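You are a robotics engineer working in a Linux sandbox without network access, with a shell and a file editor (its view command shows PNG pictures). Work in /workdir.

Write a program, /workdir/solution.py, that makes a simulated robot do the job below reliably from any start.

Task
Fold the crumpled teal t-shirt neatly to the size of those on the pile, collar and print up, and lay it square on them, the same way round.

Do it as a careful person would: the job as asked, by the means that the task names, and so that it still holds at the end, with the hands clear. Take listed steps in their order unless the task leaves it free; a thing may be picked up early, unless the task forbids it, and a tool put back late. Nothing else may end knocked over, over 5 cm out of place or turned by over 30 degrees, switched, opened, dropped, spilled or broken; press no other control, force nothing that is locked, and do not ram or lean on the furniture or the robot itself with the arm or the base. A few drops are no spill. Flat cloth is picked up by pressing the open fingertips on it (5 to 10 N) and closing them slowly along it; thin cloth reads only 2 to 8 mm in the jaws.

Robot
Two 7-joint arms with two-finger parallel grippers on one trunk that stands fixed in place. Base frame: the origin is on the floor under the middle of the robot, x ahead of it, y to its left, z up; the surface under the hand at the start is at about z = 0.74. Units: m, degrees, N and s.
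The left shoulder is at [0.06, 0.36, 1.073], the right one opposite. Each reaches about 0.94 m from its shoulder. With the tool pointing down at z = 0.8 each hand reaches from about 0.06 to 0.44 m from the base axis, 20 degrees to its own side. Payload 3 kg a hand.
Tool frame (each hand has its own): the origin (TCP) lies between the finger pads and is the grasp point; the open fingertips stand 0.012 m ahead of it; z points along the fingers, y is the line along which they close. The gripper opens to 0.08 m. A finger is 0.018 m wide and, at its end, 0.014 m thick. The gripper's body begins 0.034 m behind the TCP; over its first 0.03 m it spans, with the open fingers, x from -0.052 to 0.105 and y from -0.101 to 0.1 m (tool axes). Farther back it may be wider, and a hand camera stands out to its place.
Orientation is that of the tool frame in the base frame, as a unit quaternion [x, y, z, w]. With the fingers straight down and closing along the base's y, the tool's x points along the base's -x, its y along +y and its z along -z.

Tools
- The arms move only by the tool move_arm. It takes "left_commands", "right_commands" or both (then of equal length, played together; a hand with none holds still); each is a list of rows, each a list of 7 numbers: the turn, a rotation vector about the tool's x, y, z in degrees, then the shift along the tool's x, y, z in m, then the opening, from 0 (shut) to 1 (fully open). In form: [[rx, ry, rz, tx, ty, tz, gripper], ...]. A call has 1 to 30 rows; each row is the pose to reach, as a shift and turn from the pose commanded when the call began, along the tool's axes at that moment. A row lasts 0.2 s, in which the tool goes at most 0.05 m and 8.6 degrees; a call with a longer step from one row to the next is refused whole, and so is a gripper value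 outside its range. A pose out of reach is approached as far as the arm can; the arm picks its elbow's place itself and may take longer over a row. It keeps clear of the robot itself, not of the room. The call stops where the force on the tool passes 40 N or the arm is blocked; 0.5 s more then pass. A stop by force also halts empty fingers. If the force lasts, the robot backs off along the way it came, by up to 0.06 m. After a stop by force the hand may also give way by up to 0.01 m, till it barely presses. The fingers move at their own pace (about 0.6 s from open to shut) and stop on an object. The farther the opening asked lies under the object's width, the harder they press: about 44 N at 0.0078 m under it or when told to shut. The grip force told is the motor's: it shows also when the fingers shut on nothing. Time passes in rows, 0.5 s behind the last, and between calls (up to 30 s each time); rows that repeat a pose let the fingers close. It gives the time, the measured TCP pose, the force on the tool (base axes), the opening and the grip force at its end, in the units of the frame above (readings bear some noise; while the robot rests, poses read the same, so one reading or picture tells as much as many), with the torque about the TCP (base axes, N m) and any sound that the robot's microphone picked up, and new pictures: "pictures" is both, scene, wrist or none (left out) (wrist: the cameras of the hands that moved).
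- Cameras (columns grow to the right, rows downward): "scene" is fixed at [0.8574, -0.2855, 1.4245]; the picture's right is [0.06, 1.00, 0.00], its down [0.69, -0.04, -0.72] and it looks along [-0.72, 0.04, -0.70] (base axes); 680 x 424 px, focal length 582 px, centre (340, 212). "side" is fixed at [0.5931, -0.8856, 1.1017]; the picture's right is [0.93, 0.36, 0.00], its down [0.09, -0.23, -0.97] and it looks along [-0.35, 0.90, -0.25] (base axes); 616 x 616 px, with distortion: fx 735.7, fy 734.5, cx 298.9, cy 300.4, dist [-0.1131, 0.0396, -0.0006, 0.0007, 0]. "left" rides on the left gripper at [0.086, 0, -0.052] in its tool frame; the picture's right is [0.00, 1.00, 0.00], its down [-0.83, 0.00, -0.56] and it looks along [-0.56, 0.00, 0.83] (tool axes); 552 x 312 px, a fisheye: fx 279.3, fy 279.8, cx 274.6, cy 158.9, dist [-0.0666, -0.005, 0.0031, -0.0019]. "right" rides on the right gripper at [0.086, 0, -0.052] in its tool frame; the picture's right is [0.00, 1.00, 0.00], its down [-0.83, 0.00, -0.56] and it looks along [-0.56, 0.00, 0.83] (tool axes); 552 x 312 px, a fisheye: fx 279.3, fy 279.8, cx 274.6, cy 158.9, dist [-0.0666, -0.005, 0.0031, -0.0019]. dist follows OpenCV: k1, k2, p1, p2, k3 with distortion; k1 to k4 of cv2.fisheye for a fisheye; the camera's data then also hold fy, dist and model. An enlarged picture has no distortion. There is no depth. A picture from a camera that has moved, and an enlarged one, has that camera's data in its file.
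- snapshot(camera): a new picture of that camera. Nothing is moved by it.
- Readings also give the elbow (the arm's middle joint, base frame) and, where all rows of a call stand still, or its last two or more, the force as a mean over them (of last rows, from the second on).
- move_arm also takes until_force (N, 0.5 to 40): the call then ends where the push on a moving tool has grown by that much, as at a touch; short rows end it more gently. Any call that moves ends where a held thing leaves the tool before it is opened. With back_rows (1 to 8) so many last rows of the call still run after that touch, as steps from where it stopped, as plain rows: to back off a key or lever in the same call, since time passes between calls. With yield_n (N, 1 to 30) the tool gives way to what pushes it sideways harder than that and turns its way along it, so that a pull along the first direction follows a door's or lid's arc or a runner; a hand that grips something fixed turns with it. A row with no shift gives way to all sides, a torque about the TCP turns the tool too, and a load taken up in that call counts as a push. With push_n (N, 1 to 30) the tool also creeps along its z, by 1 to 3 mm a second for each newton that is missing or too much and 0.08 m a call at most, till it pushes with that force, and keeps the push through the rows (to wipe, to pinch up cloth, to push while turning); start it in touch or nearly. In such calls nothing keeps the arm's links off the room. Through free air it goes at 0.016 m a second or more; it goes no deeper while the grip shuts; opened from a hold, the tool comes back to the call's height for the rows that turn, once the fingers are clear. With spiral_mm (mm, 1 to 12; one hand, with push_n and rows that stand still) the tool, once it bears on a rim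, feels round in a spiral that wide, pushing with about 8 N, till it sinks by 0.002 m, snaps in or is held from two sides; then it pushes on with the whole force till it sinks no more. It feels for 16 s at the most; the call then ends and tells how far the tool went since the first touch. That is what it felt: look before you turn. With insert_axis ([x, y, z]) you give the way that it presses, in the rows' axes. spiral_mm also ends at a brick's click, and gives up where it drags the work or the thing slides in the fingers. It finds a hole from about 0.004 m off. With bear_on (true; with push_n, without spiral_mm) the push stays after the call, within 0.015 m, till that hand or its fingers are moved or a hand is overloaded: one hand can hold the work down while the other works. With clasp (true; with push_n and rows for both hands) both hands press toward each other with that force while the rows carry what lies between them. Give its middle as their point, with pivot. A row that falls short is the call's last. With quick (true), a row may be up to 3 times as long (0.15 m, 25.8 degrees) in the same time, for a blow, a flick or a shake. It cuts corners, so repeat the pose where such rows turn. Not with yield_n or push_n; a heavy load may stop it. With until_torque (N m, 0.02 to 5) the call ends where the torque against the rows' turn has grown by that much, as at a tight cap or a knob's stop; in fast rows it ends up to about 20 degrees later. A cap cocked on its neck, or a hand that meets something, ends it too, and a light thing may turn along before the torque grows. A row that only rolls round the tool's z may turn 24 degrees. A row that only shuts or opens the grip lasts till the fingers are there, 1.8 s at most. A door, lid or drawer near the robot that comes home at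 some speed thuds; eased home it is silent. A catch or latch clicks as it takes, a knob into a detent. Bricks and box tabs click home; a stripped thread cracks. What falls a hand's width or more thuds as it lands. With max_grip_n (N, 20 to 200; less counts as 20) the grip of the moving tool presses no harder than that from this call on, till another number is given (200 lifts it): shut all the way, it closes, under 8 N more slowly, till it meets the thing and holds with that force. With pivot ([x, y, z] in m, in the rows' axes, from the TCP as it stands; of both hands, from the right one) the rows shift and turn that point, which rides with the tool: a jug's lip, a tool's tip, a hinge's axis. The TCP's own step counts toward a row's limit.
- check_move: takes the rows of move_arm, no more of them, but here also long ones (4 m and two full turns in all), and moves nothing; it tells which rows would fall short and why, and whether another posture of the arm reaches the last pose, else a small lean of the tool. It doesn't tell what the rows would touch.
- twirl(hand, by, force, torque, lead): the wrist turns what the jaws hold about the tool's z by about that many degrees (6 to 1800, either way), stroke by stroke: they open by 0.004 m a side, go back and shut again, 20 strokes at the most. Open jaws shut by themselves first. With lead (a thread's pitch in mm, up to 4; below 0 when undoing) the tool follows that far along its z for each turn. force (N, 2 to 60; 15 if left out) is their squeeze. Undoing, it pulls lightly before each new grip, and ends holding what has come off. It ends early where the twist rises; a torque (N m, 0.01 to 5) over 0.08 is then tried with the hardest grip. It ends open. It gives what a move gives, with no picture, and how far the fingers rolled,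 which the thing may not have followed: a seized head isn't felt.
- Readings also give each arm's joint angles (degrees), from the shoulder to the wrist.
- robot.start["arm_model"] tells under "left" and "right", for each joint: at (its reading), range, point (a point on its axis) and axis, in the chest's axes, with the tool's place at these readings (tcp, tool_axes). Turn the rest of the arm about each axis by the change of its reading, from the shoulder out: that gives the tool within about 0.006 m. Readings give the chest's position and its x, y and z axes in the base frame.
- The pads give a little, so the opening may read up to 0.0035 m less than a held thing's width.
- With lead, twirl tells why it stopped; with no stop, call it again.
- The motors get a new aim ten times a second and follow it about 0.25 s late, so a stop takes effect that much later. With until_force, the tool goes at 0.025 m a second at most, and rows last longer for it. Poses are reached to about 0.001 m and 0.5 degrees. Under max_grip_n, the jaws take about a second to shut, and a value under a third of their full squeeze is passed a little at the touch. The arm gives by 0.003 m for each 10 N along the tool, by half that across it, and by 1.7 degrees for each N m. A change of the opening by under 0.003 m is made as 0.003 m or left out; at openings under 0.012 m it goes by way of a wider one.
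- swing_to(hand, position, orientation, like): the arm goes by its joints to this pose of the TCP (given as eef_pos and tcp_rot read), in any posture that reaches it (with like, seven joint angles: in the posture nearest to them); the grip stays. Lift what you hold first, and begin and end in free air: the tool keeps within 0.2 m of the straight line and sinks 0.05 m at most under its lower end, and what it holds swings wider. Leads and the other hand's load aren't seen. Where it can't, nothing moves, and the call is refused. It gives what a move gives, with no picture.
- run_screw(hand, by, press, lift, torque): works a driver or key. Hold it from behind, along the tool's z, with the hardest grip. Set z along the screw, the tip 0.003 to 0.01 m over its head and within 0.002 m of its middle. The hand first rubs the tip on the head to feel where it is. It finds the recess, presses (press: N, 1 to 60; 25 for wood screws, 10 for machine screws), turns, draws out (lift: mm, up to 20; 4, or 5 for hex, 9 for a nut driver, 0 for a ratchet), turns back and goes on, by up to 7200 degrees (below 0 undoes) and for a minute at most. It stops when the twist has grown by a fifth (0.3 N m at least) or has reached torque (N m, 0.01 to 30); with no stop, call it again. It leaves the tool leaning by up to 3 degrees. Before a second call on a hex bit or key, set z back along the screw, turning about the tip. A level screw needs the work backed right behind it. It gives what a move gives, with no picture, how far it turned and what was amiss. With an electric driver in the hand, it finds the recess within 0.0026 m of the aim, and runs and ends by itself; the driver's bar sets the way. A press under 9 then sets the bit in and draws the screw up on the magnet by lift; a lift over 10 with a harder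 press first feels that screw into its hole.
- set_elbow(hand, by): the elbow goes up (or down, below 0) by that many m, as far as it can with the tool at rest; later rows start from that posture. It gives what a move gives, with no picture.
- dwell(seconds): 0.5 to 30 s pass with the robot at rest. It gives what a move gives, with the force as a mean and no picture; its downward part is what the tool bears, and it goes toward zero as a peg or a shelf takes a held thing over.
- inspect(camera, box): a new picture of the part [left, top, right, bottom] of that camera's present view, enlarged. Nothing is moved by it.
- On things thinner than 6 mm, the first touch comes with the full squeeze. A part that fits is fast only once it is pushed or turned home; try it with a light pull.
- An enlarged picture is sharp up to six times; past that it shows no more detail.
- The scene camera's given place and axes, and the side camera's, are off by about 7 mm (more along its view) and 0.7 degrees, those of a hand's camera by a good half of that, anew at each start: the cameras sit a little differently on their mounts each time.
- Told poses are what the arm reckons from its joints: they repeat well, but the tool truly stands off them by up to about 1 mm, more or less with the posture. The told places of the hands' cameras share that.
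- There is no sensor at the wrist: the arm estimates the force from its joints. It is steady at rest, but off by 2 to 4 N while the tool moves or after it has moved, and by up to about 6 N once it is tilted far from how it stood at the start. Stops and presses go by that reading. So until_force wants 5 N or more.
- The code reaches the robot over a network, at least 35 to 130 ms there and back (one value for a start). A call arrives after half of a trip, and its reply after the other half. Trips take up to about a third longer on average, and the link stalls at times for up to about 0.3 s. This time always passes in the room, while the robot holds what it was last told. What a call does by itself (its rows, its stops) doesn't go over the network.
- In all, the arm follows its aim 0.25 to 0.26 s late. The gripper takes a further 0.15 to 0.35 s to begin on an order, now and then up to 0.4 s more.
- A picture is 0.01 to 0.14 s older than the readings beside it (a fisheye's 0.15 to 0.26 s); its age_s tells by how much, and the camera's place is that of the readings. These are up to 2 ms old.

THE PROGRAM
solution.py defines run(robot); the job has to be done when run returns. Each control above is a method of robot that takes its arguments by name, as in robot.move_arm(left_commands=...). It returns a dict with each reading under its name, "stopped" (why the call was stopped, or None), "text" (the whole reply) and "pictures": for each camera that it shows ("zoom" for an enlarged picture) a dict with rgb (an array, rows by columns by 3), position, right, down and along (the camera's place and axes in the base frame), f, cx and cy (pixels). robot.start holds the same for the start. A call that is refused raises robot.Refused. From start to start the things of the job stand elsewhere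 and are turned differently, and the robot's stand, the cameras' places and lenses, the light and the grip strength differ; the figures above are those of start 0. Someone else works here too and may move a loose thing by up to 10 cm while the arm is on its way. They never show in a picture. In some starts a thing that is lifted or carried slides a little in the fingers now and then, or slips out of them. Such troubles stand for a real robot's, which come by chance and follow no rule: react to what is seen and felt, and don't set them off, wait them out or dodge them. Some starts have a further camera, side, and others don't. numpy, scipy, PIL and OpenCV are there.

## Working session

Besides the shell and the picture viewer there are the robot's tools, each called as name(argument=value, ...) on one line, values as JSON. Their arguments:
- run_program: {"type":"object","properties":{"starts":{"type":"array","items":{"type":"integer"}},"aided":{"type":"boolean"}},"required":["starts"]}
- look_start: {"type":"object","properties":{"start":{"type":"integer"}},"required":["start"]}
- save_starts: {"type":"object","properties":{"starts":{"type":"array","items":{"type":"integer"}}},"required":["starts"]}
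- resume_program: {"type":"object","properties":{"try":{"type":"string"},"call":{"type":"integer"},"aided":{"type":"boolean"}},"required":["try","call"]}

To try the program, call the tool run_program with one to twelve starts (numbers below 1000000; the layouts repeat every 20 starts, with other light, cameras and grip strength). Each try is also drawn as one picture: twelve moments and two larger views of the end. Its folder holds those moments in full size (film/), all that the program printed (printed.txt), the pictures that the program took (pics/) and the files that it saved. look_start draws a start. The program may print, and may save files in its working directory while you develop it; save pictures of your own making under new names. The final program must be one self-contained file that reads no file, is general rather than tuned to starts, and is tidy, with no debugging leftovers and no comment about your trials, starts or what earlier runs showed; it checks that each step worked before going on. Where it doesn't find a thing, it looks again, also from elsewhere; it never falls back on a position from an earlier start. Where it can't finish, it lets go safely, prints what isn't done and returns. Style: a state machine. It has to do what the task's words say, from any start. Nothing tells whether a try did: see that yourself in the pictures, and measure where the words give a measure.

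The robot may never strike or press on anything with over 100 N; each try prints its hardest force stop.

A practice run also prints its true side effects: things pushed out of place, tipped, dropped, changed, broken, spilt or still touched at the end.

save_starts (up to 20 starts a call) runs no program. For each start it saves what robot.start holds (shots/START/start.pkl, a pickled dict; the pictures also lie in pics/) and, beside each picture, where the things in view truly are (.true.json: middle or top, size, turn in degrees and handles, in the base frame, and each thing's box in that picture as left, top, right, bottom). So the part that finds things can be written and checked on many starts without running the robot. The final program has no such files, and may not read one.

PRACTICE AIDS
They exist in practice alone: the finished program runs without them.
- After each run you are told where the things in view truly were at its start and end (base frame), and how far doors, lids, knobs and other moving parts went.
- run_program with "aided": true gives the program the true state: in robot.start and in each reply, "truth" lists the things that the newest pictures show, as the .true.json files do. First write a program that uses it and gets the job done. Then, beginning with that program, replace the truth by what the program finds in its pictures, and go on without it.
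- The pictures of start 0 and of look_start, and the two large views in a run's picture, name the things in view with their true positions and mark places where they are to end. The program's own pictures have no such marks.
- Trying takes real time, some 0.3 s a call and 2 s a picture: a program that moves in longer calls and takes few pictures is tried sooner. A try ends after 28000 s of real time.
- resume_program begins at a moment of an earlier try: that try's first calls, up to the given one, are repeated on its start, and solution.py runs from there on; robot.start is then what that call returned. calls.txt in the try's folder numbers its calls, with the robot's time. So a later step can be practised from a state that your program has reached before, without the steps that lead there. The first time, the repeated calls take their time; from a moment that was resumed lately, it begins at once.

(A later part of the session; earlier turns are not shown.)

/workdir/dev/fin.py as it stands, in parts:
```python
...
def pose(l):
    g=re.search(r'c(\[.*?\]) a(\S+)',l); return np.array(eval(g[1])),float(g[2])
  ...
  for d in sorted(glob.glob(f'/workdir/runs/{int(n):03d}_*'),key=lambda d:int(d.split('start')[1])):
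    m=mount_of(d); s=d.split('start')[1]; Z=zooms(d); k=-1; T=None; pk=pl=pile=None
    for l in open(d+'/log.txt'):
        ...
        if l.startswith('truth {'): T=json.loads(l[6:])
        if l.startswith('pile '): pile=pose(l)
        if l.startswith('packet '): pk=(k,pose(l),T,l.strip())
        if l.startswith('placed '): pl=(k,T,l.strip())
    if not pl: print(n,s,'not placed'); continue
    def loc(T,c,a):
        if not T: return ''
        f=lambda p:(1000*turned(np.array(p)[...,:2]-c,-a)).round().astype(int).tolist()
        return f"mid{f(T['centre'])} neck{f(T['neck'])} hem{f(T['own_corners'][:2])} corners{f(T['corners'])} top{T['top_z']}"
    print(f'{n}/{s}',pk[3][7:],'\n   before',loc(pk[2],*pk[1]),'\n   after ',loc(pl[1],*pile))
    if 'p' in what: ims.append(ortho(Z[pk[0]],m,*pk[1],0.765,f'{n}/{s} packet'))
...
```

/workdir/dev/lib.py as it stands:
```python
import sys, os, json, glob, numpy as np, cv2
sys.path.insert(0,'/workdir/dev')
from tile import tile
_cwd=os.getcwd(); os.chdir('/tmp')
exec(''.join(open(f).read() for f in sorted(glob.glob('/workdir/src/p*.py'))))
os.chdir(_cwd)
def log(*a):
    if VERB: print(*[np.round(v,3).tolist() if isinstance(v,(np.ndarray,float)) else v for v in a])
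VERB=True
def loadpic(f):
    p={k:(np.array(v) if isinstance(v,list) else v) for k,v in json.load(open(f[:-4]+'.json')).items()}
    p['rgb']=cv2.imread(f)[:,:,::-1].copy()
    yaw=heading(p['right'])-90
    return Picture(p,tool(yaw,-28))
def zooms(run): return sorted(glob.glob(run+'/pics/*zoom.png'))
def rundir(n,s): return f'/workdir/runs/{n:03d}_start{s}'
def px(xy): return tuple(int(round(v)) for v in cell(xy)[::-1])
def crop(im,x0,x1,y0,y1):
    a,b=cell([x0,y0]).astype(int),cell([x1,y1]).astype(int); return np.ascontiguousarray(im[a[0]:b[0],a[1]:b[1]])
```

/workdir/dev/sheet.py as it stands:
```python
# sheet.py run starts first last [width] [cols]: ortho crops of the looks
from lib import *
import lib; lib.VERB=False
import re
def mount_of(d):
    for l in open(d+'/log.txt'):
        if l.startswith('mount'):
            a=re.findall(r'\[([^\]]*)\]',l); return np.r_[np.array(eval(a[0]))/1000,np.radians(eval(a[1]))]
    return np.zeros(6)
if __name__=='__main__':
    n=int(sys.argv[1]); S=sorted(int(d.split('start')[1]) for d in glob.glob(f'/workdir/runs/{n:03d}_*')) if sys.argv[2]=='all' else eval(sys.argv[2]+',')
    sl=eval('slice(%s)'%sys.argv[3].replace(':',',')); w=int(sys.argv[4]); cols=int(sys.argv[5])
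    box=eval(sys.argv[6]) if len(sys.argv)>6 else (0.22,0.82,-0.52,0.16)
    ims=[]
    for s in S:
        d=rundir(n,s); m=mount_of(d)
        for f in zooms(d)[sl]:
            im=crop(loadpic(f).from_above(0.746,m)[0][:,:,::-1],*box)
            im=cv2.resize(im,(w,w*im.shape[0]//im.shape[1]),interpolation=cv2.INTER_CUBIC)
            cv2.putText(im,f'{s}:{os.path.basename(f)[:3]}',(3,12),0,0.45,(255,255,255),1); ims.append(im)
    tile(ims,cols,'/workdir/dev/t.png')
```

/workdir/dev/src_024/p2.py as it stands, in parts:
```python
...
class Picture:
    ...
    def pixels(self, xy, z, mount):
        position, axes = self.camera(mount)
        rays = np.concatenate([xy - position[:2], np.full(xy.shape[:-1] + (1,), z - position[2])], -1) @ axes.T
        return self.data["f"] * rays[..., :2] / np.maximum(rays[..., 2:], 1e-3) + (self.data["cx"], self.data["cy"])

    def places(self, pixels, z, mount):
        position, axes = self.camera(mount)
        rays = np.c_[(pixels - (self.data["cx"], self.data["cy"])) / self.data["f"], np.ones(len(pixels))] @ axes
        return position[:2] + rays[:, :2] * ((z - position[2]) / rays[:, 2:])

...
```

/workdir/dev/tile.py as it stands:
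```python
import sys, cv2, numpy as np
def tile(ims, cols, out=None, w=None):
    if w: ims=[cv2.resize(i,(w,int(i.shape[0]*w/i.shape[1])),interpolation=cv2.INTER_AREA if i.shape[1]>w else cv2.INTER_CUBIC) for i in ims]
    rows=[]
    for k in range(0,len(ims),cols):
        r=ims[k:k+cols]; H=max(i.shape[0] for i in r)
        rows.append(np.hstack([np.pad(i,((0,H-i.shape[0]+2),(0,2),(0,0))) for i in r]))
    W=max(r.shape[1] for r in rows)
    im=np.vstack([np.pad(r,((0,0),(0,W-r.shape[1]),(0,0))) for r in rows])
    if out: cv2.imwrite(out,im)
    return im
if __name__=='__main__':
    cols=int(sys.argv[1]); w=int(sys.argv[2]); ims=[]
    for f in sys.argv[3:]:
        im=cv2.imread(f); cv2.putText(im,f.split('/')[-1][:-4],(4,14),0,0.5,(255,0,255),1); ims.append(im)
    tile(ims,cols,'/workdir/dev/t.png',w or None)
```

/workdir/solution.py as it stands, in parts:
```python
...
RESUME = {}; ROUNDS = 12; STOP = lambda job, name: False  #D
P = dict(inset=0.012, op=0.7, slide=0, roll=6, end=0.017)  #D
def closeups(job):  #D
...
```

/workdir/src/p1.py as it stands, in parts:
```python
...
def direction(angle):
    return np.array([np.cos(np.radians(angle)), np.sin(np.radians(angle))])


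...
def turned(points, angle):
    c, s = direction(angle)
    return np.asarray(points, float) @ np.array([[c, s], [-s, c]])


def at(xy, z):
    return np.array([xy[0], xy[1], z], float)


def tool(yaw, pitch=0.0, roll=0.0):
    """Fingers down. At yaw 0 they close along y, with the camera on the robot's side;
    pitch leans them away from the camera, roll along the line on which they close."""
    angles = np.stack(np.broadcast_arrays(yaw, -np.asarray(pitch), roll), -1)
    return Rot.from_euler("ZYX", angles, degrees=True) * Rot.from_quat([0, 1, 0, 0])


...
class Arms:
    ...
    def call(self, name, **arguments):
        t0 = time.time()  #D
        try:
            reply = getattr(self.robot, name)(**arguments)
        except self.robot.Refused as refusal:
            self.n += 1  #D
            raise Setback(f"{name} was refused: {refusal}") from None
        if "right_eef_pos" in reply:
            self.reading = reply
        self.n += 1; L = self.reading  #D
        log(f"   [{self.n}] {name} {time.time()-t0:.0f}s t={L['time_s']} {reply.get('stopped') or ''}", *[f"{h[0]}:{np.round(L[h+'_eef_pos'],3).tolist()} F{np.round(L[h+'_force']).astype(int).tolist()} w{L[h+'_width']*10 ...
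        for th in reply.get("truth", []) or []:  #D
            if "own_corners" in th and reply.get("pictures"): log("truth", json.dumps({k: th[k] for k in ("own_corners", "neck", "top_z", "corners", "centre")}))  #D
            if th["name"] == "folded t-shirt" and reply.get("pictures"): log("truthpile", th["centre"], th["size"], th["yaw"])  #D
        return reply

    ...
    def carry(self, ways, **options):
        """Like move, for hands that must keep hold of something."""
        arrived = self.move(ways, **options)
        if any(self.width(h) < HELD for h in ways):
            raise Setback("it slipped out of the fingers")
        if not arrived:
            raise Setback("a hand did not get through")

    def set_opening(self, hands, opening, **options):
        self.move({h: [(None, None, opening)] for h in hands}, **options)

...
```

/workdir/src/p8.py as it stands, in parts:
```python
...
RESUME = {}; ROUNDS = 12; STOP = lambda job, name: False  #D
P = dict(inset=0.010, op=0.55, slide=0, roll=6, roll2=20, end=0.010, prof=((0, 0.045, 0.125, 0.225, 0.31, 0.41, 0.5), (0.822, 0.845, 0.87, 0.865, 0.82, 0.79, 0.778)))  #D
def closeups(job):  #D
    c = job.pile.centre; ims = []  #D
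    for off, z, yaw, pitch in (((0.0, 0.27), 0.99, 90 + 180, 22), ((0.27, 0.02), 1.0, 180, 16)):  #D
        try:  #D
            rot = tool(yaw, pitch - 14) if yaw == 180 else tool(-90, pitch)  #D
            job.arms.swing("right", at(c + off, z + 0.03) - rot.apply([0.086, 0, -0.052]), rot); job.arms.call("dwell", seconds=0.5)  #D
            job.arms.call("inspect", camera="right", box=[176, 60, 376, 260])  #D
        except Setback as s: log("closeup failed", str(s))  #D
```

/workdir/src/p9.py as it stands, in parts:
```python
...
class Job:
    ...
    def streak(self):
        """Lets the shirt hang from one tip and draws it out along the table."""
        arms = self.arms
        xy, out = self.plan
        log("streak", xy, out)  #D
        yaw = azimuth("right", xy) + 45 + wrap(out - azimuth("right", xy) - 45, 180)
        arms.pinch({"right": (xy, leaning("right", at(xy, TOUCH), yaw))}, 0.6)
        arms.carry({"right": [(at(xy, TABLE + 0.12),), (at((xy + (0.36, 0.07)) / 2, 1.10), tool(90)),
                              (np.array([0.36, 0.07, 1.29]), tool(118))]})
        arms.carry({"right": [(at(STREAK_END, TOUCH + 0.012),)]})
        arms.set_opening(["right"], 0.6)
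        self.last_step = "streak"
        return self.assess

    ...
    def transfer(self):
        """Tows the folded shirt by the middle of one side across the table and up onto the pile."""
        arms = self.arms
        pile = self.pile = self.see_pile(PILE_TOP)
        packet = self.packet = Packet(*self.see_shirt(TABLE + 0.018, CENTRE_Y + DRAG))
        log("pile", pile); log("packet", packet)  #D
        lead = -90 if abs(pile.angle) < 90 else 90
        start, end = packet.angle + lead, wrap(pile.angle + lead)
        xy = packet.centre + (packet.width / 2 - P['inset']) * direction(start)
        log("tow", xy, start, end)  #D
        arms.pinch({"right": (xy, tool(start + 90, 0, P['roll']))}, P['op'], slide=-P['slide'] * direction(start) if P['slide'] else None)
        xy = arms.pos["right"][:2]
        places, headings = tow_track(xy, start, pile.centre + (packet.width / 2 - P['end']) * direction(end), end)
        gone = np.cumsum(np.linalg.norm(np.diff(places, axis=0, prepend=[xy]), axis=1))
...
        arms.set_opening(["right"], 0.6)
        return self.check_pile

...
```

resume_program(try="runs/028_start18", call=155, aided=true)

```text
start 18: the program ran to its end; ended at 369 s after 28 calls; force stops 0; side effects: none; picture: runs/029_start18/film.png
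truly, at the start (base frame, m): teal t-shirt middle [0.453, -0.341, 0.772], its own corners (two of the hem, then the upper outer ends) [[0.374, -0.345, 0.741], [0.446, -0.336, 0.741], [0.503, -0.439, 0.741], [0.398, -0.264, 0.741]], the middle of its top edge [0.537, -0.363, 0.745], 20% lying open; washing tub middle [0.634, -0.004, 0.775], turned 10.0 degrees; folded t-shirt middle [0.461, -0.748, 0.777], turned -93.0 degrees; folded t-shirt middle [0.471, -0.748, 0.756], turned -95.0 degrees; pile board middle [0.466, -0.744, 0.743], turned -94.0 degrees
truly, at the end (base frame, m): teal t-shirt middle [0.448, -0.749, 0.804], its own corners (two of the hem, then the upper outer ends) [[0.553, -0.73, 0.796], [0.536, -0.783, 0.794], [0.447, -0.716, 0.815], [0.473, -0.718, 0.806]], the middle of its top edge [0.542, -0.775, 0.795], 25% lying open; folded t-shirt middle [0.461, -0.754, 0.777], turned -92.0 degrees; folded t-shirt middle [0.471, -0.749, 0.756], turned -95.0 degrees; pile board middle [0.466, -0.744, 0.743], turned -94.0 degrees; washing tub middle [0.883, -0.619, 0.775], turned -90.0 degrees
```

```bash
cd /workdir/dev; python3 mk.py 28:18:155 -- 'STOP=lambda j,n: n=="return_tub"' 'P.update(inset=0.008,op=0.5,slide=0.014,end=0.025)'
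```

```text
28:18:155 move_arm 308.9 transfer
```

resume_program(try="runs/028_start18", call=155, aided=true)

```text
start 18: the program ran to its end; ended at 371 s after 29 calls; force stops 0; side effects: none; picture: runs/030_start18/film.png
truly, at the start (base frame, m): teal t-shirt middle [0.453, -0.341, 0.772], its own corners (two of the hem, then the upper outer ends) [[0.374, -0.345, 0.741], [0.446, -0.336, 0.741], [0.503, -0.439, 0.741], [0.398, -0.264, 0.741]], the middle of its top edge [0.537, -0.363, 0.745], 20% lying open; washing tub middle [0.634, -0.004, 0.775], turned 10.0 degrees; folded t-shirt middle [0.461, -0.748, 0.777], turned -93.0 degrees; folded t-shirt middle [0.471, -0.748, 0.756], turned -95.0 degrees; pile board middle [0.466, -0.744, 0.743], turned -94.0 degrees
truly, at the end (base frame, m): teal t-shirt middle [0.451, -0.727, 0.799], its own corners (two of the hem, then the upper outer ends) [[0.556, -0.706, 0.798], [0.543, -0.759, 0.795], [0.451, -0.688, 0.815], [0.476, -0.693, 0.804]], the middle of its top edge [0.549, -0.748, 0.795], 25% lying open; folded t-shirt middle [0.459, -0.77, 0.777], turned -91.0 degrees; folded t-shirt middle [0.47, -0.754, 0.756], turned -94.0 degrees; pile board middle [0.466, -0.744, 0.743], turned -94.0 degrees; washing tub middle [0.883, -0.619, 0.775], turned -90.0 degrees
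```

```bash
cd /workdir/dev; python3 mk.py 28:18:155 -- 'STOP=lambda j,n: n=="return_tub"' 'P.update(inset=0.008,op=0.5,slide=0,end=0.015)'
```

```text
28:18:155 move_arm 308.9 transfer
```

resume_program(try="runs/028_start18", call=155, aided=true)

```text
start 18: the program ran to its end; ended at 369 s after 28 calls; force stops 0; side effects: none; picture: runs/031_start18/film.png
truly, at the start (base frame, m): teal t-shirt middle [0.453, -0.341, 0.772], its own corners (two of the hem, then the upper outer ends) [[0.374, -0.345, 0.741], [0.446, -0.336, 0.741], [0.503, -0.439, 0.741], [0.398, -0.264, 0.741]], the middle of its top edge [0.537, -0.363, 0.745], 20% lying open; washing tub middle [0.634, -0.004, 0.775], turned 10.0 degrees; folded t-shirt middle [0.461, -0.748, 0.777], turned -93.0 degrees; folded t-shirt middle [0.471, -0.748, 0.756], turned -95.0 degrees; pile board middle [0.466, -0.744, 0.743], turned -94.0 degrees
truly, at the end (base frame, m): teal t-shirt middle [0.451, -0.739, 0.801], its own corners (two of the hem, then the upper outer ends) [[0.557, -0.72, 0.796], [0.544, -0.773, 0.795], [0.452, -0.703, 0.817], [0.477, -0.706, 0.805]], the middle of its top edge [0.549, -0.762, 0.795], 25% lying open; folded t-shirt middle [0.46, -0.768, 0.777], turned -91.0 degrees; folded t-shirt middle [0.471, -0.75, 0.756], turned -95.0 degrees; pile board middle [0.466, -0.744, 0.743], turned -94.0 degrees; washing tub middle [0.883, -0.619, 0.775], turned -90.0 degrees
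```

```bash
cd /workdir/dev; python3 fin.py 29,30,31 330; grep -h -A9 '^tow' ../runs/0{29,30,31}*/log.txt | grep -E 'w[0-9]\.' | cut -c1-100 | head -12; grep -h truthpile ../runs/029*/log.txt | head -2
```

```text
29/18 c[0.497, -0.115] a172.1 0.210x0.185 fill0.91 print[-0.045, -0.006] 
   before mid[-8, 3] neck[90, -6] hem[[93, 26], [87, -20]] corners[[97, 92], [-95, 89], [-106, -87], [99, -83]] top0.797 
   after  mid[-10, -1] neck[85, -23] hem[[94, 22], [80, -31]] corners[[-98, -92], [85, -96], [101, 82], [-95, 91]] top0.838
30/18 c[0.498, -0.116] a172.7 0.211x0.185 fill0.91 print[-0.045, -0.007] 
   before mid[-7, 2] neck[91, -8] hem[[95, 24], [88, -22]] corners[[99, 90], [-93, 89], [-106, -87], [100, -85]] top0.797 
   after  mid[-8, 21] neck[91, 4] hem[[96, 47], [85, -7]] corners[[-100, -68], [88, -74], [100, 99], [-96, 106]] top0.829
31/18 c[0.498, -0.116] a172.7 0.211x0.185 fill0.91 print[-0.045, -0.007] 
   before mid[-7, 2] neck[91, -8] hem[[95, 24], [88, -22]] corners[[99, 90], [-93, 89], [-106, -87], [100, -85]] top0.797 
   after  mid[-7, 9] neck[92, -10] hem[[98, 33], [87, -21]] corners[[-95, -84], [91, -84], [103, 86], [-94, 99]] top0.834
   [170] move_arm 7s t=333.2  r:[0.508, -0.035, 0.76] F[0, -3, 7] w6.5
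   [171] move_arm 35s t=339.8  r:[0.572, -0.34, 0.778] F[0, 0, 0] w6.5
   [172] move_arm 43s t=346.4  r:[0.452, -0.823, 0.821] F[-1, 1, 1] w6.5
   [170] move_arm 6s t=333.3  r:[0.507, -0.044, 0.76] F[0, 2, 7] w9.5
   [171] move_arm 7s t=334.9  r:[0.507, -0.045, 0.76] F[-2, -1, 8] w4.8
   [172] move_arm 28s t=341.5  r:[0.574, -0.348, 0.776] F[0, -1, -1] w4.4
   [170] move_arm 7s t=333.3  r:[0.509, -0.032, 0.76] F[-1, -2, 8] w4.8
   [171] move_arm 30s t=340.0  r:[0.576, -0.336, 0.777] F[-1, -1, 0] w4.4
   [172] move_arm 28s t=346.6  r:[0.454, -0.825, 0.82] F[-1, 1, 1] w4.4
truthpile [0.461, -0.748, 0.777] [0.189, 0.229, 0.021] -93.0
truthpile [0.471, -0.748, 0.756] [0.189, 0.229, 0.021] -95.0
```

View /workdir/dev/t.png

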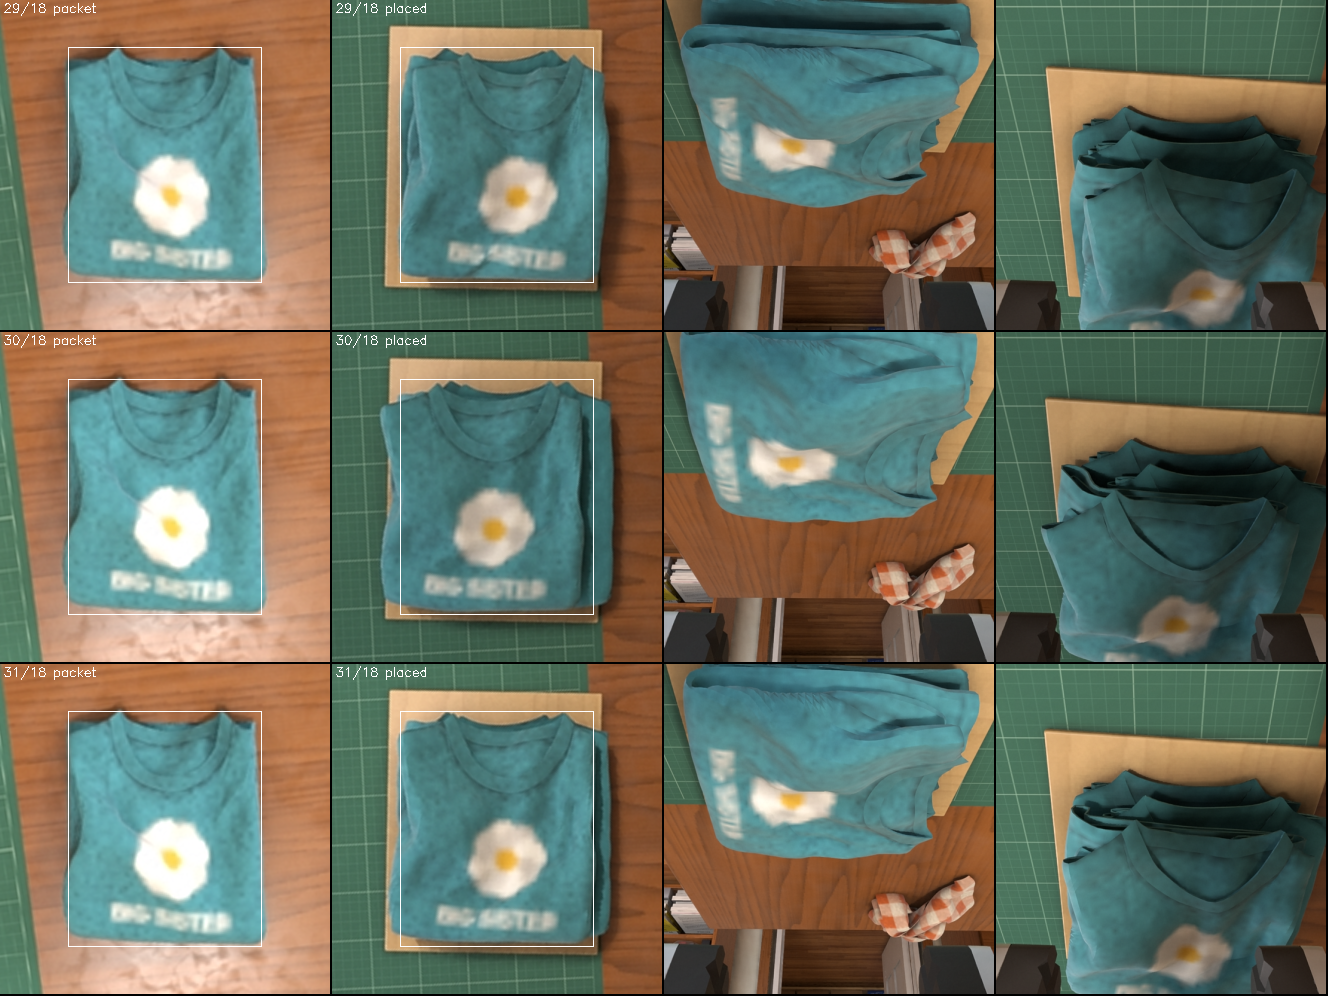

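```bash
cd /workdir; python3 - <<'E'
p=open('/workdir/src/p9.py').read()
a=p.index("        heights = np.interp(gone[-1] - gone"); b=p.index('        arms.set_opening(["right"], 0.6)\n        return self.check_pile')
p=p[:a]+'''        heights = np.interp(gone[-1] - gone, *P['prof'])
        rolls = np.interp(gone, (0, 0.2), (P['roll'], P['roll2']))
        way = [(at(p, z), tool(a + 90, 0, roll)) for p, z, a, roll in zip(places, heights, headings, rolls)]
        if P.get('watch'):  #D
            cuts = np.searchsorted(gone, gone[-1] - np.array([0.30, 0.25, 0.20, 0.16, 0.12, 0.08, 0.04]))  #D
            for i, j in zip([0, *cuts], cuts): arms.carry({"right": way[i:j]}, step=0.03, pictures="wrist")  #D
            way = way[cuts[-1]:]  #D
        arms.carry({"right": way}, step=0.03)
'''+p[b:]
open('/workdir/src/p9.py','w').write(p)
p=open('/workdir/src/p8.py').read()
p=p.replace("P = dict(inset=0.012, op=0.7, slide=0, roll=6, end=0.017)","P = dict(inset=0.010, op=0.55, slide=0, roll=6, roll2=20, end=0.010, prof=((0, 0.045, 0.125, 0.225, 0.31, 0.41, 0.5), (0.822, 0.845, 0.87, 0.865, 0.82, 0.79, 0.778)))")
open('/workdir/src/p8.py','w').write(p)
E
cd dev; python3 mk.py 28:18:155 -- 'STOP=lambda j,n: n=="return_tub"' 'P.update(inset=0.008,op=0.5,watch=1)'
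```

```text
28:18:155 move_arm 308.9 transfer
```

resume_program(try="runs/028_start18", call=155, aided=true)

```text
start 18: the program ran to its end; ended at 348 s after 22 calls; force stops 0; side effects: child tee is still touched; picture: runs/032_start18/film.png
truly, at the start (base frame, m): teal t-shirt middle [0.453, -0.341, 0.772], its own corners (two of the hem, then the upper outer ends) [[0.374, -0.345, 0.741], [0.446, -0.336, 0.741], [0.503, -0.439, 0.741], [0.398, -0.264, 0.741]], the middle of its top edge [0.537, -0.363, 0.745], 20% lying open; washing tub middle [0.634, -0.004, 0.775], turned 10.0 degrees; folded t-shirt middle [0.461, -0.748, 0.777], turned -93.0 degrees; folded t-shirt middle [0.471, -0.748, 0.756], turned -95.0 degrees; pile board middle [0.466, -0.744, 0.743], turned -94.0 degrees
truly, at the end (base frame, m): teal t-shirt middle [0.455, -0.676, 0.798], its own corners (two of the hem, then the upper outer ends) [[0.56, -0.659, 0.792], [0.542, -0.71, 0.797], [0.455, -0.632, 0.79], [0.48, -0.643, 0.784]], the middle of its top edge [0.548, -0.698, 0.799], 22% lying open; folded t-shirt middle [0.461, -0.75, 0.777], turned -92.0 degrees; folded t-shirt middle [0.471, -0.748, 0.756], turned -95.0 degrees; pile board middle [0.466, -0.744, 0.743], turned -94.0 degrees; checked napkin middle [0.609, -1.133, 0.76], its own corners [[0.537, -1.084, 0.741], [0.579, -1.193, 0.741], [0.577, -1.169, 0.778], [0.665, -1.012, 0.743]], 22% lying open
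CRASH h", json.dumps({k: th[k] for k in ("own_corners", "neck", "top_z", "corners", "centre")}))  #D
                                                                                  ~~^^^
KeyError: 'neck'
```

```bash
cd /workdir/dev; d=$(ls -d ../runs/* | tail -1); echo $d; sed -n '/^tow/,/== check/p' $d/log.txt | grep -E 'move_arm|truthpile.*0.777' | cut -c1-90 | tail -18; python3 - <<E
import glob,cv2
from tile import tile
fs=sorted(glob.glob('$d/pics/*right.png'))[-7:]
tile([cv2.resize(cv2.imread(f),(480,271)) for f in fs],3,'t.png')
E
```

```text
../runs/032_start18
   [168] move_arm 3s t=331.1  r:[0.509, -0.031, 0.76] F[-2, -1, 3] w40.1
   [169] move_arm 4s t=331.9  r:[0.509, -0.03, 0.758] F[-2, -1, 6] w40.1
   [170] move_arm 6s t=333.1  r:[0.509, -0.03, 0.76] F[-1, -1, 8] w4.8
   [171] move_arm 32s t=339.7  r:[0.573, -0.349, 0.779] F[-1, -1, -1] w4.4
truthpile [0.461, -0.748, 0.777] [0.189, 0.229, 0.021] -93.0
   [172] move_arm 14s t=342.5  r:[0.462, -0.519, 0.819] F[0, 0, 0] w4.4
truthpile [0.461, -0.748, 0.777] [0.189, 0.229, 0.021] -93.0
   [173] move_arm 6s t=343.7  r:[0.444, -0.571, 0.847] F[-1, 1, -1] w4.4
truthpile [0.461, -0.748, 0.777] [0.189, 0.229, 0.021] -93.0
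   [174] move_arm 6s t=344.9  r:[0.439, -0.626, 0.868] F[0, -1, 0] w4.4
truthpile [0.461, -0.748, 0.777] [0.189, 0.229, 0.021] -93.0
   [175] move_arm 6s t=345.9  r:[0.445, -0.664, 0.869] F[-1, 0, 0] w4.4
truthpile [0.461, -0.748, 0.777] [0.189, 0.229, 0.021] -93.0
   [176] move_arm 6s t=346.9  r:[0.459, -0.7, 0.872] F[-1, -1, -1] w4.4
truthpile [0.461, -0.748, 0.777] [0.189, 0.229, 0.021] -93.0
   [177] move_arm 8s t=348.1  r:[0.456, -0.749, 0.858] F[0, 1, 0] w4.4
truthpile [0.461, -0.75, 0.777] [0.189, 0.229, 0.021] -92.0
    reply = self.call("move_arm", **commands, **options)
```

View /workdir/dev/t.png

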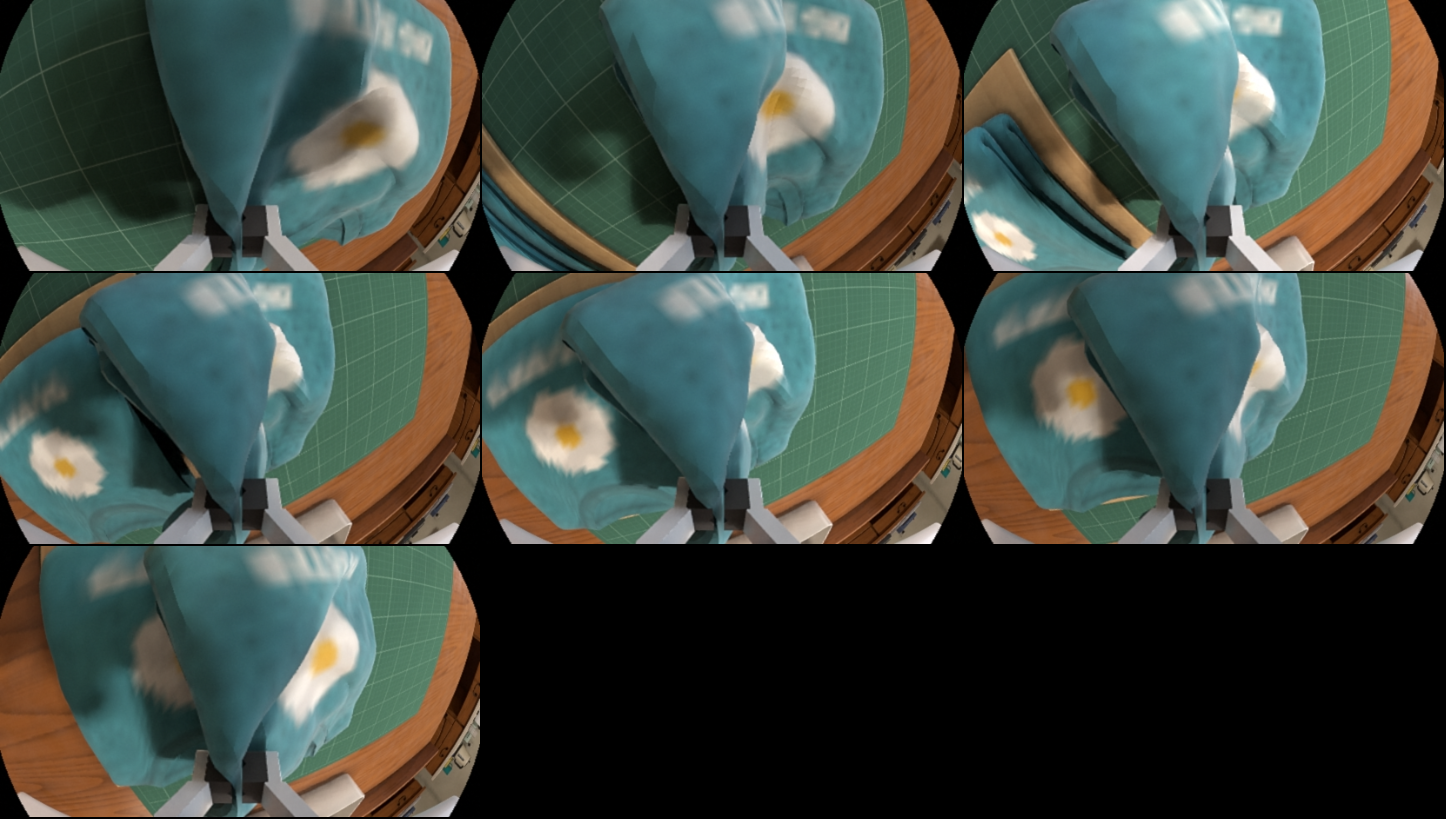

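```bash
cd /workdir; python3 - <<'E'
p=open('/workdir/src/p1.py').read()
p=p.replace('if "own_corners" in th and reply','if "neck" in th and reply')
open('/workdir/src/p1.py','w').write(p)
p=open('/workdir/src/p9.py').read()
p=p.replace('''        arms.carry({"right": way}, step=0.03)
''','''        arms.carry({"right": way + [(at(places[-1] + 0.01 * direction(end), P['zend']),)]}, step=0.03)
''').replace("(packet.width / 2 - P['end']) * direction(end)","(packet.width / 2 - P['end'] - 0.01) * direction(end)")
open('/workdir/src/p9.py','w').write(p)
p=open('/workdir/src/p8.py').read()
p=p.replace("prof=((0, 0.045, 0.125, 0.225, 0.31, 0.41, 0.5), (0.822, 0.845, 0.87, 0.865, 0.82, 0.79, 0.778))","zend=0.828, prof=((0, 0.06, 0.215, 0.30, 0.40, 0.5), (0.865, 0.875, 0.868, 0.82, 0.79, 0.778))")
p=p.replace("(((0.0, 0.27), 0.99, 90 + 180, 22), ((0.27, 0.02), 1.0, 180, 16))","(((0.0, 0.33), 0.93, 90 + 180, 28), ((0.30, 0.0), 0.93, 180, 36))")
open('/workdir/src/p8.py','w').write(p)
p=open('/workdir/dev/fin.py').read()
p=p.replace("        if l.startswith('pile '): pile=pose(l)\n","        if l.startswith('pile '): pile=pose(l)\n        if l.startswith('truthpile') and '0.777]' in l: TP.append(np.array(eval(l[10:l.index(']')+1]))[:2])\n").replace("pk=pl=pile=None","pk=pl=pile=None; TP=[]")
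p=p.replace("loc(pl[1],*pile))","loc(pl[1],*pile),'pile',*[(1000*turned(t-pile[0],-pile[1])).round().astype(int).tolist() for t in TP[:1]+TP[-1:]])")
open('/workdir/dev/fin.py','w').write(p)
E
cd dev; python3 mk.py 28:18:155 -- 'STOP=lambda j,n: n=="return_tub"' 'P.update(inset=0.008,op=0.5)'
```

```text
28:18:155 move_arm 308.9 transfer
```

resume_program(try="runs/028_start18", call=155, aided=true)

```text
start 18: the program ran to its end; ended at 371 s after 29 calls; force stops 0; side effects: none; picture: runs/033_start18/film.png
truly, at the start (base frame, m): teal t-shirt middle [0.453, -0.341, 0.772], its own corners (two of the hem, then the upper outer ends) [[0.374, -0.345, 0.741], [0.446, -0.336, 0.741], [0.503, -0.439, 0.741], [0.398, -0.264, 0.741]], the middle of its top edge [0.537, -0.363, 0.745], 20% lying open; washing tub middle [0.634, -0.004, 0.775], turned 10.0 degrees; folded t-shirt middle [0.461, -0.748, 0.777], turned -93.0 degrees; folded t-shirt middle [0.471, -0.748, 0.756], turned -95.0 degrees; pile board middle [0.466, -0.744, 0.743], turned -94.0 degrees
truly, at the end (base frame, m): teal t-shirt middle [0.451, -0.752, 0.802], its own corners (two of the hem, then the upper outer ends) [[0.557, -0.733, 0.802], [0.543, -0.789, 0.794], [0.451, -0.716, 0.815], [0.478, -0.72, 0.804]], the middle of its top edge [0.548, -0.774, 0.795], 26% lying open; folded t-shirt middle [0.461, -0.751, 0.777], turned -92.0 degrees; folded t-shirt middle [0.471, -0.748, 0.756], turned -95.0 degrees; pile board middle [0.466, -0.744, 0.743], turned -94.0 degrees; washing tub middle [0.883, -0.619, 0.775], turned -90.0 degrees; checked napkin middle [0.609, -1.133, 0.76], its own corners [[0.537, -1.084, 0.741], [0.579, -1.193, 0.741],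 [0.577, -1.169, 0.778], [0.665, -1.012, 0.743]], 22% lying open
```

```bash
cd /workdir/dev; python3 mk.py 28:18:155 -- 'STOP=lambda j,n: n=="return_tub"' 'P.update(inset=0.010,op=0.6,slide=0.014,end=0.014,roll2=35,zend=0.824)'
```

```text
28:18:155 move_arm 308.9 transfer
```

resume_program(try="runs/028_start18", call=155, aided=true)

```text
start 18: the program ran to its end; ended at 377 s after 30 calls; force stops 0; side effects: none; picture: runs/034_start18/film.png
truly, at the start (base frame, m): teal t-shirt middle [0.453, -0.341, 0.772], its own corners (two of the hem, then the upper outer ends) [[0.374, -0.345, 0.741], [0.446, -0.336, 0.741], [0.503, -0.439, 0.741], [0.398, -0.264, 0.741]], the middle of its top edge [0.537, -0.363, 0.745], 20% lying open; washing tub middle [0.634, -0.004, 0.775], turned 10.0 degrees; folded t-shirt middle [0.461, -0.748, 0.777], turned -93.0 degrees; folded t-shirt middle [0.471, -0.748, 0.756], turned -95.0 degrees; pile board middle [0.466, -0.744, 0.743], turned -94.0 degrees
truly, at the end (base frame, m): teal t-shirt middle [0.448, -0.751, 0.806], its own corners (two of the hem, then the upper outer ends) [[0.553, -0.722, 0.801], [0.526, -0.788, 0.789], [0.444, -0.715, 0.815], [0.472, -0.716, 0.804]], the middle of its top edge [0.537, -0.767, 0.791], 24% lying open; folded t-shirt middle [0.461, -0.748, 0.777], turned -93.0 degrees; folded t-shirt middle [0.471, -0.748, 0.756], turned -95.0 degrees; pile board middle [0.466, -0.744, 0.743], turned -94.0 degrees; washing tub middle [0.883, -0.619, 0.775], turned -90.0 degrees; checked napkin middle [0.609, -1.133, 0.76], its own corners [[0.537, -1.084, 0.741], [0.579, -1.193, 0.741], [0.577, -1.169, 0.778], [0.665, -1.012, 0.743]], 22% lying open
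```

```bash
cd /workdir/dev; python3 fin.py 33,34 330 3 t12; grep -h failed ../runs/03[34]*/log.txt | cut -c1-200
```

```text
33/18 c[0.498, -0.116] a172.7 0.211x0.185 fill0.91 print[-0.045, -0.007] 
   before mid[-7, 2] neck[91, -8] hem[[95, 24], [88, -22]] corners[[99, 90], [-93, 89], [-106, -87], [100, -85]] top0.797 
   after  mid[-7, -4] neck[91, -22] hem[[98, 20], [87, -37]] corners[[-98, -94], [86, -100], [106, 80], [-95, 84]] top0.837 pile [3, 0] [3, -3]
34/18 c[0.498, -0.116] a172.6 0.210x0.185 fill0.91 print[-0.045, -0.007] 
   before mid[-7, 2] neck[91, -7] hem[[95, 24], [88, -22]] corners[[99, 91], [-93, 89], [-106, -87], [100, -85]] top0.797 
   after  mid[-10, -3] neck[80, -15] hem[[94, 31], [70, -37]] corners[[-106, 74], [-81, -103], [91, -86], [94, 95]] top0.841 pile [3, 0] [3, 0]
```

View /workdir/dev/t.png

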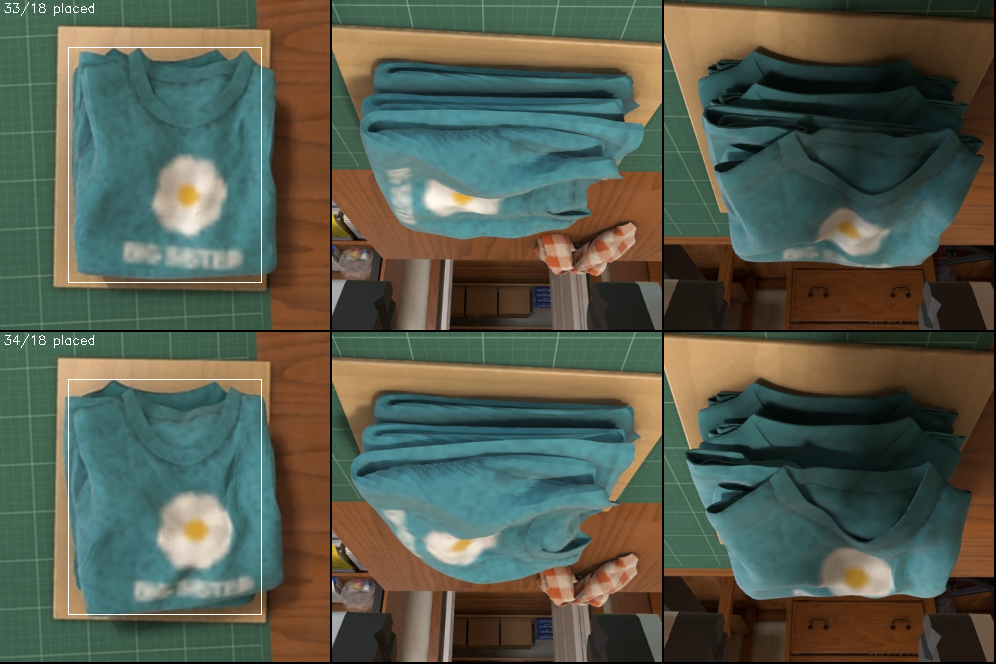

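```bash
cd /workdir; grep -h '^truth' runs/028_start18/log.txt | cut -c1-160; grep -h '^truth' runs/025_start0/log.txt | cut -c1-160; python3 - <<'E'
import sys; sys.path.insert(0,'/workdir/dev')
from lib import *
from sheet import mount_of
ims=[]
for d,k in ((rundir(25,0),2),(rundir(25,0),3),(rundir(28,18),3),(rundir(28,18),4)):
    P=loadpic(zooms(d)[k]); m=mount_of(d); s=np.linspace(-0.13,0.13,380); x0=0.62 if '025' in d else 0.66
    g=np.array([x0,-0.11])+np.stack(np.meshgrid(s,s,indexing='ij'),-1); uv=P.pixels(g,0.75,m).astype(np.float32)
    ims.append(cv2.remap(P.data['rgb'][:,:,::-1],uv[...,0],uv[...,1],cv2.INTER_CUBIC))
tile(ims,4,'/workdir/dev/t.png')
E
```

```text
truth [[0.322, -0.021, 0.746], [0.313, -0.337, 0.745], [0.615, -0.346, 0.741], [0.627, -0.043, 0.747]] [0.733, -0.197, 0.742] 0.92 0.771
truth [[0.348, 0.0, 0.76], [0.651, 0.012, 0.757], [0.636, -0.33, 0.767], [0.383, -0.177, 0.747]] [0.562, -0.221, 0.742] 0.66 0.786
truth [[0.339, -0.335, 0.758], [0.35, -0.031, 0.754], [0.686, 0.047, 0.746], [0.663, -0.415, 0.749]] [0.765, -0.193, 0.747] 0.97 0.763
truth [[0.337, -0.241, 0.758], [0.354, -0.071, 0.748], [0.674, -0.157, 0.755], [0.659, -0.337, 0.748]] [0.765, -0.104, 0.742] 0.74 0.771
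truth [[0.34, -0.134, 0.756], [0.35, -0.087, 0.748], [0.671, -0.173, 0.752], [0.668, -0.091, 0.76]] [0.763, -0.119, 0.742] 0.52 0.772
truth [[0.401, -0.128, 0.754], [0.414, -0.083, 0.747], [0.511, -0.158, 0.768], [0.479, -0.145, 0.757]] [0.409, -0.097, 0.747] 0.26 0.797
truth [[0.401, -0.128, 0.754], [0.414, -0.083, 0.747], [0.511, -0.158, 0.768], [0.479, -0.145, 0.757]] [0.409, -0.097, 0.747] 0.26 0.797
truth [[0.553, -0.741, 0.793], [0.54, -0.802, 0.79], [0.448, -0.73, 0.816], [0.473, -0.734, 0.806]] [0.542, -0.789, 0.789] 0.26 0.837
truth [[0.553, -0.741, 0.793], [0.54, -0.802, 0.79], [0.448, -0.73, 0.816], [0.473, -0.734, 0.806]] [0.542, -0.789, 0.789] 0.26 0.837
truth [[0.553, -0.741, 0.793], [0.54, -0.802, 0.79], [0.448, -0.73, 0.816], [0.473, -0.734, 0.806]] [0.542, -0.789, 0.789] 0.26 0.837
truth [[0.314, -0.338, 0.752], [0.318, -0.025, 0.749], [0.62, -0.01, 0.741], [0.615, -0.303, 0.741]] [0.741, -0.188, 0.742] 0.91 0.77
truth [[0.306, -0.336, 0.748], [0.307, -0.023, 0.743], [0.633, 0.07, 0.746], [0.653, -0.4, 0.747]] [0.726, -0.163, 0.742] 0.97 0.764
truth [[0.298, -0.247, 0.75], [0.301, -0.064, 0.762], [0.621, -0.123, 0.768], [0.643, -0.32, 0.746]] [0.721, -0.078, 0.742] 0.75 0.768
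truth [[0.301, -0.134, 0.76], [0.295, -0.084, 0.761], [0.617, -0.129, 0.759], [0.631, -0.056, 0.764]] [0.716, -0.087, 0.742] 0.52 0.767
```

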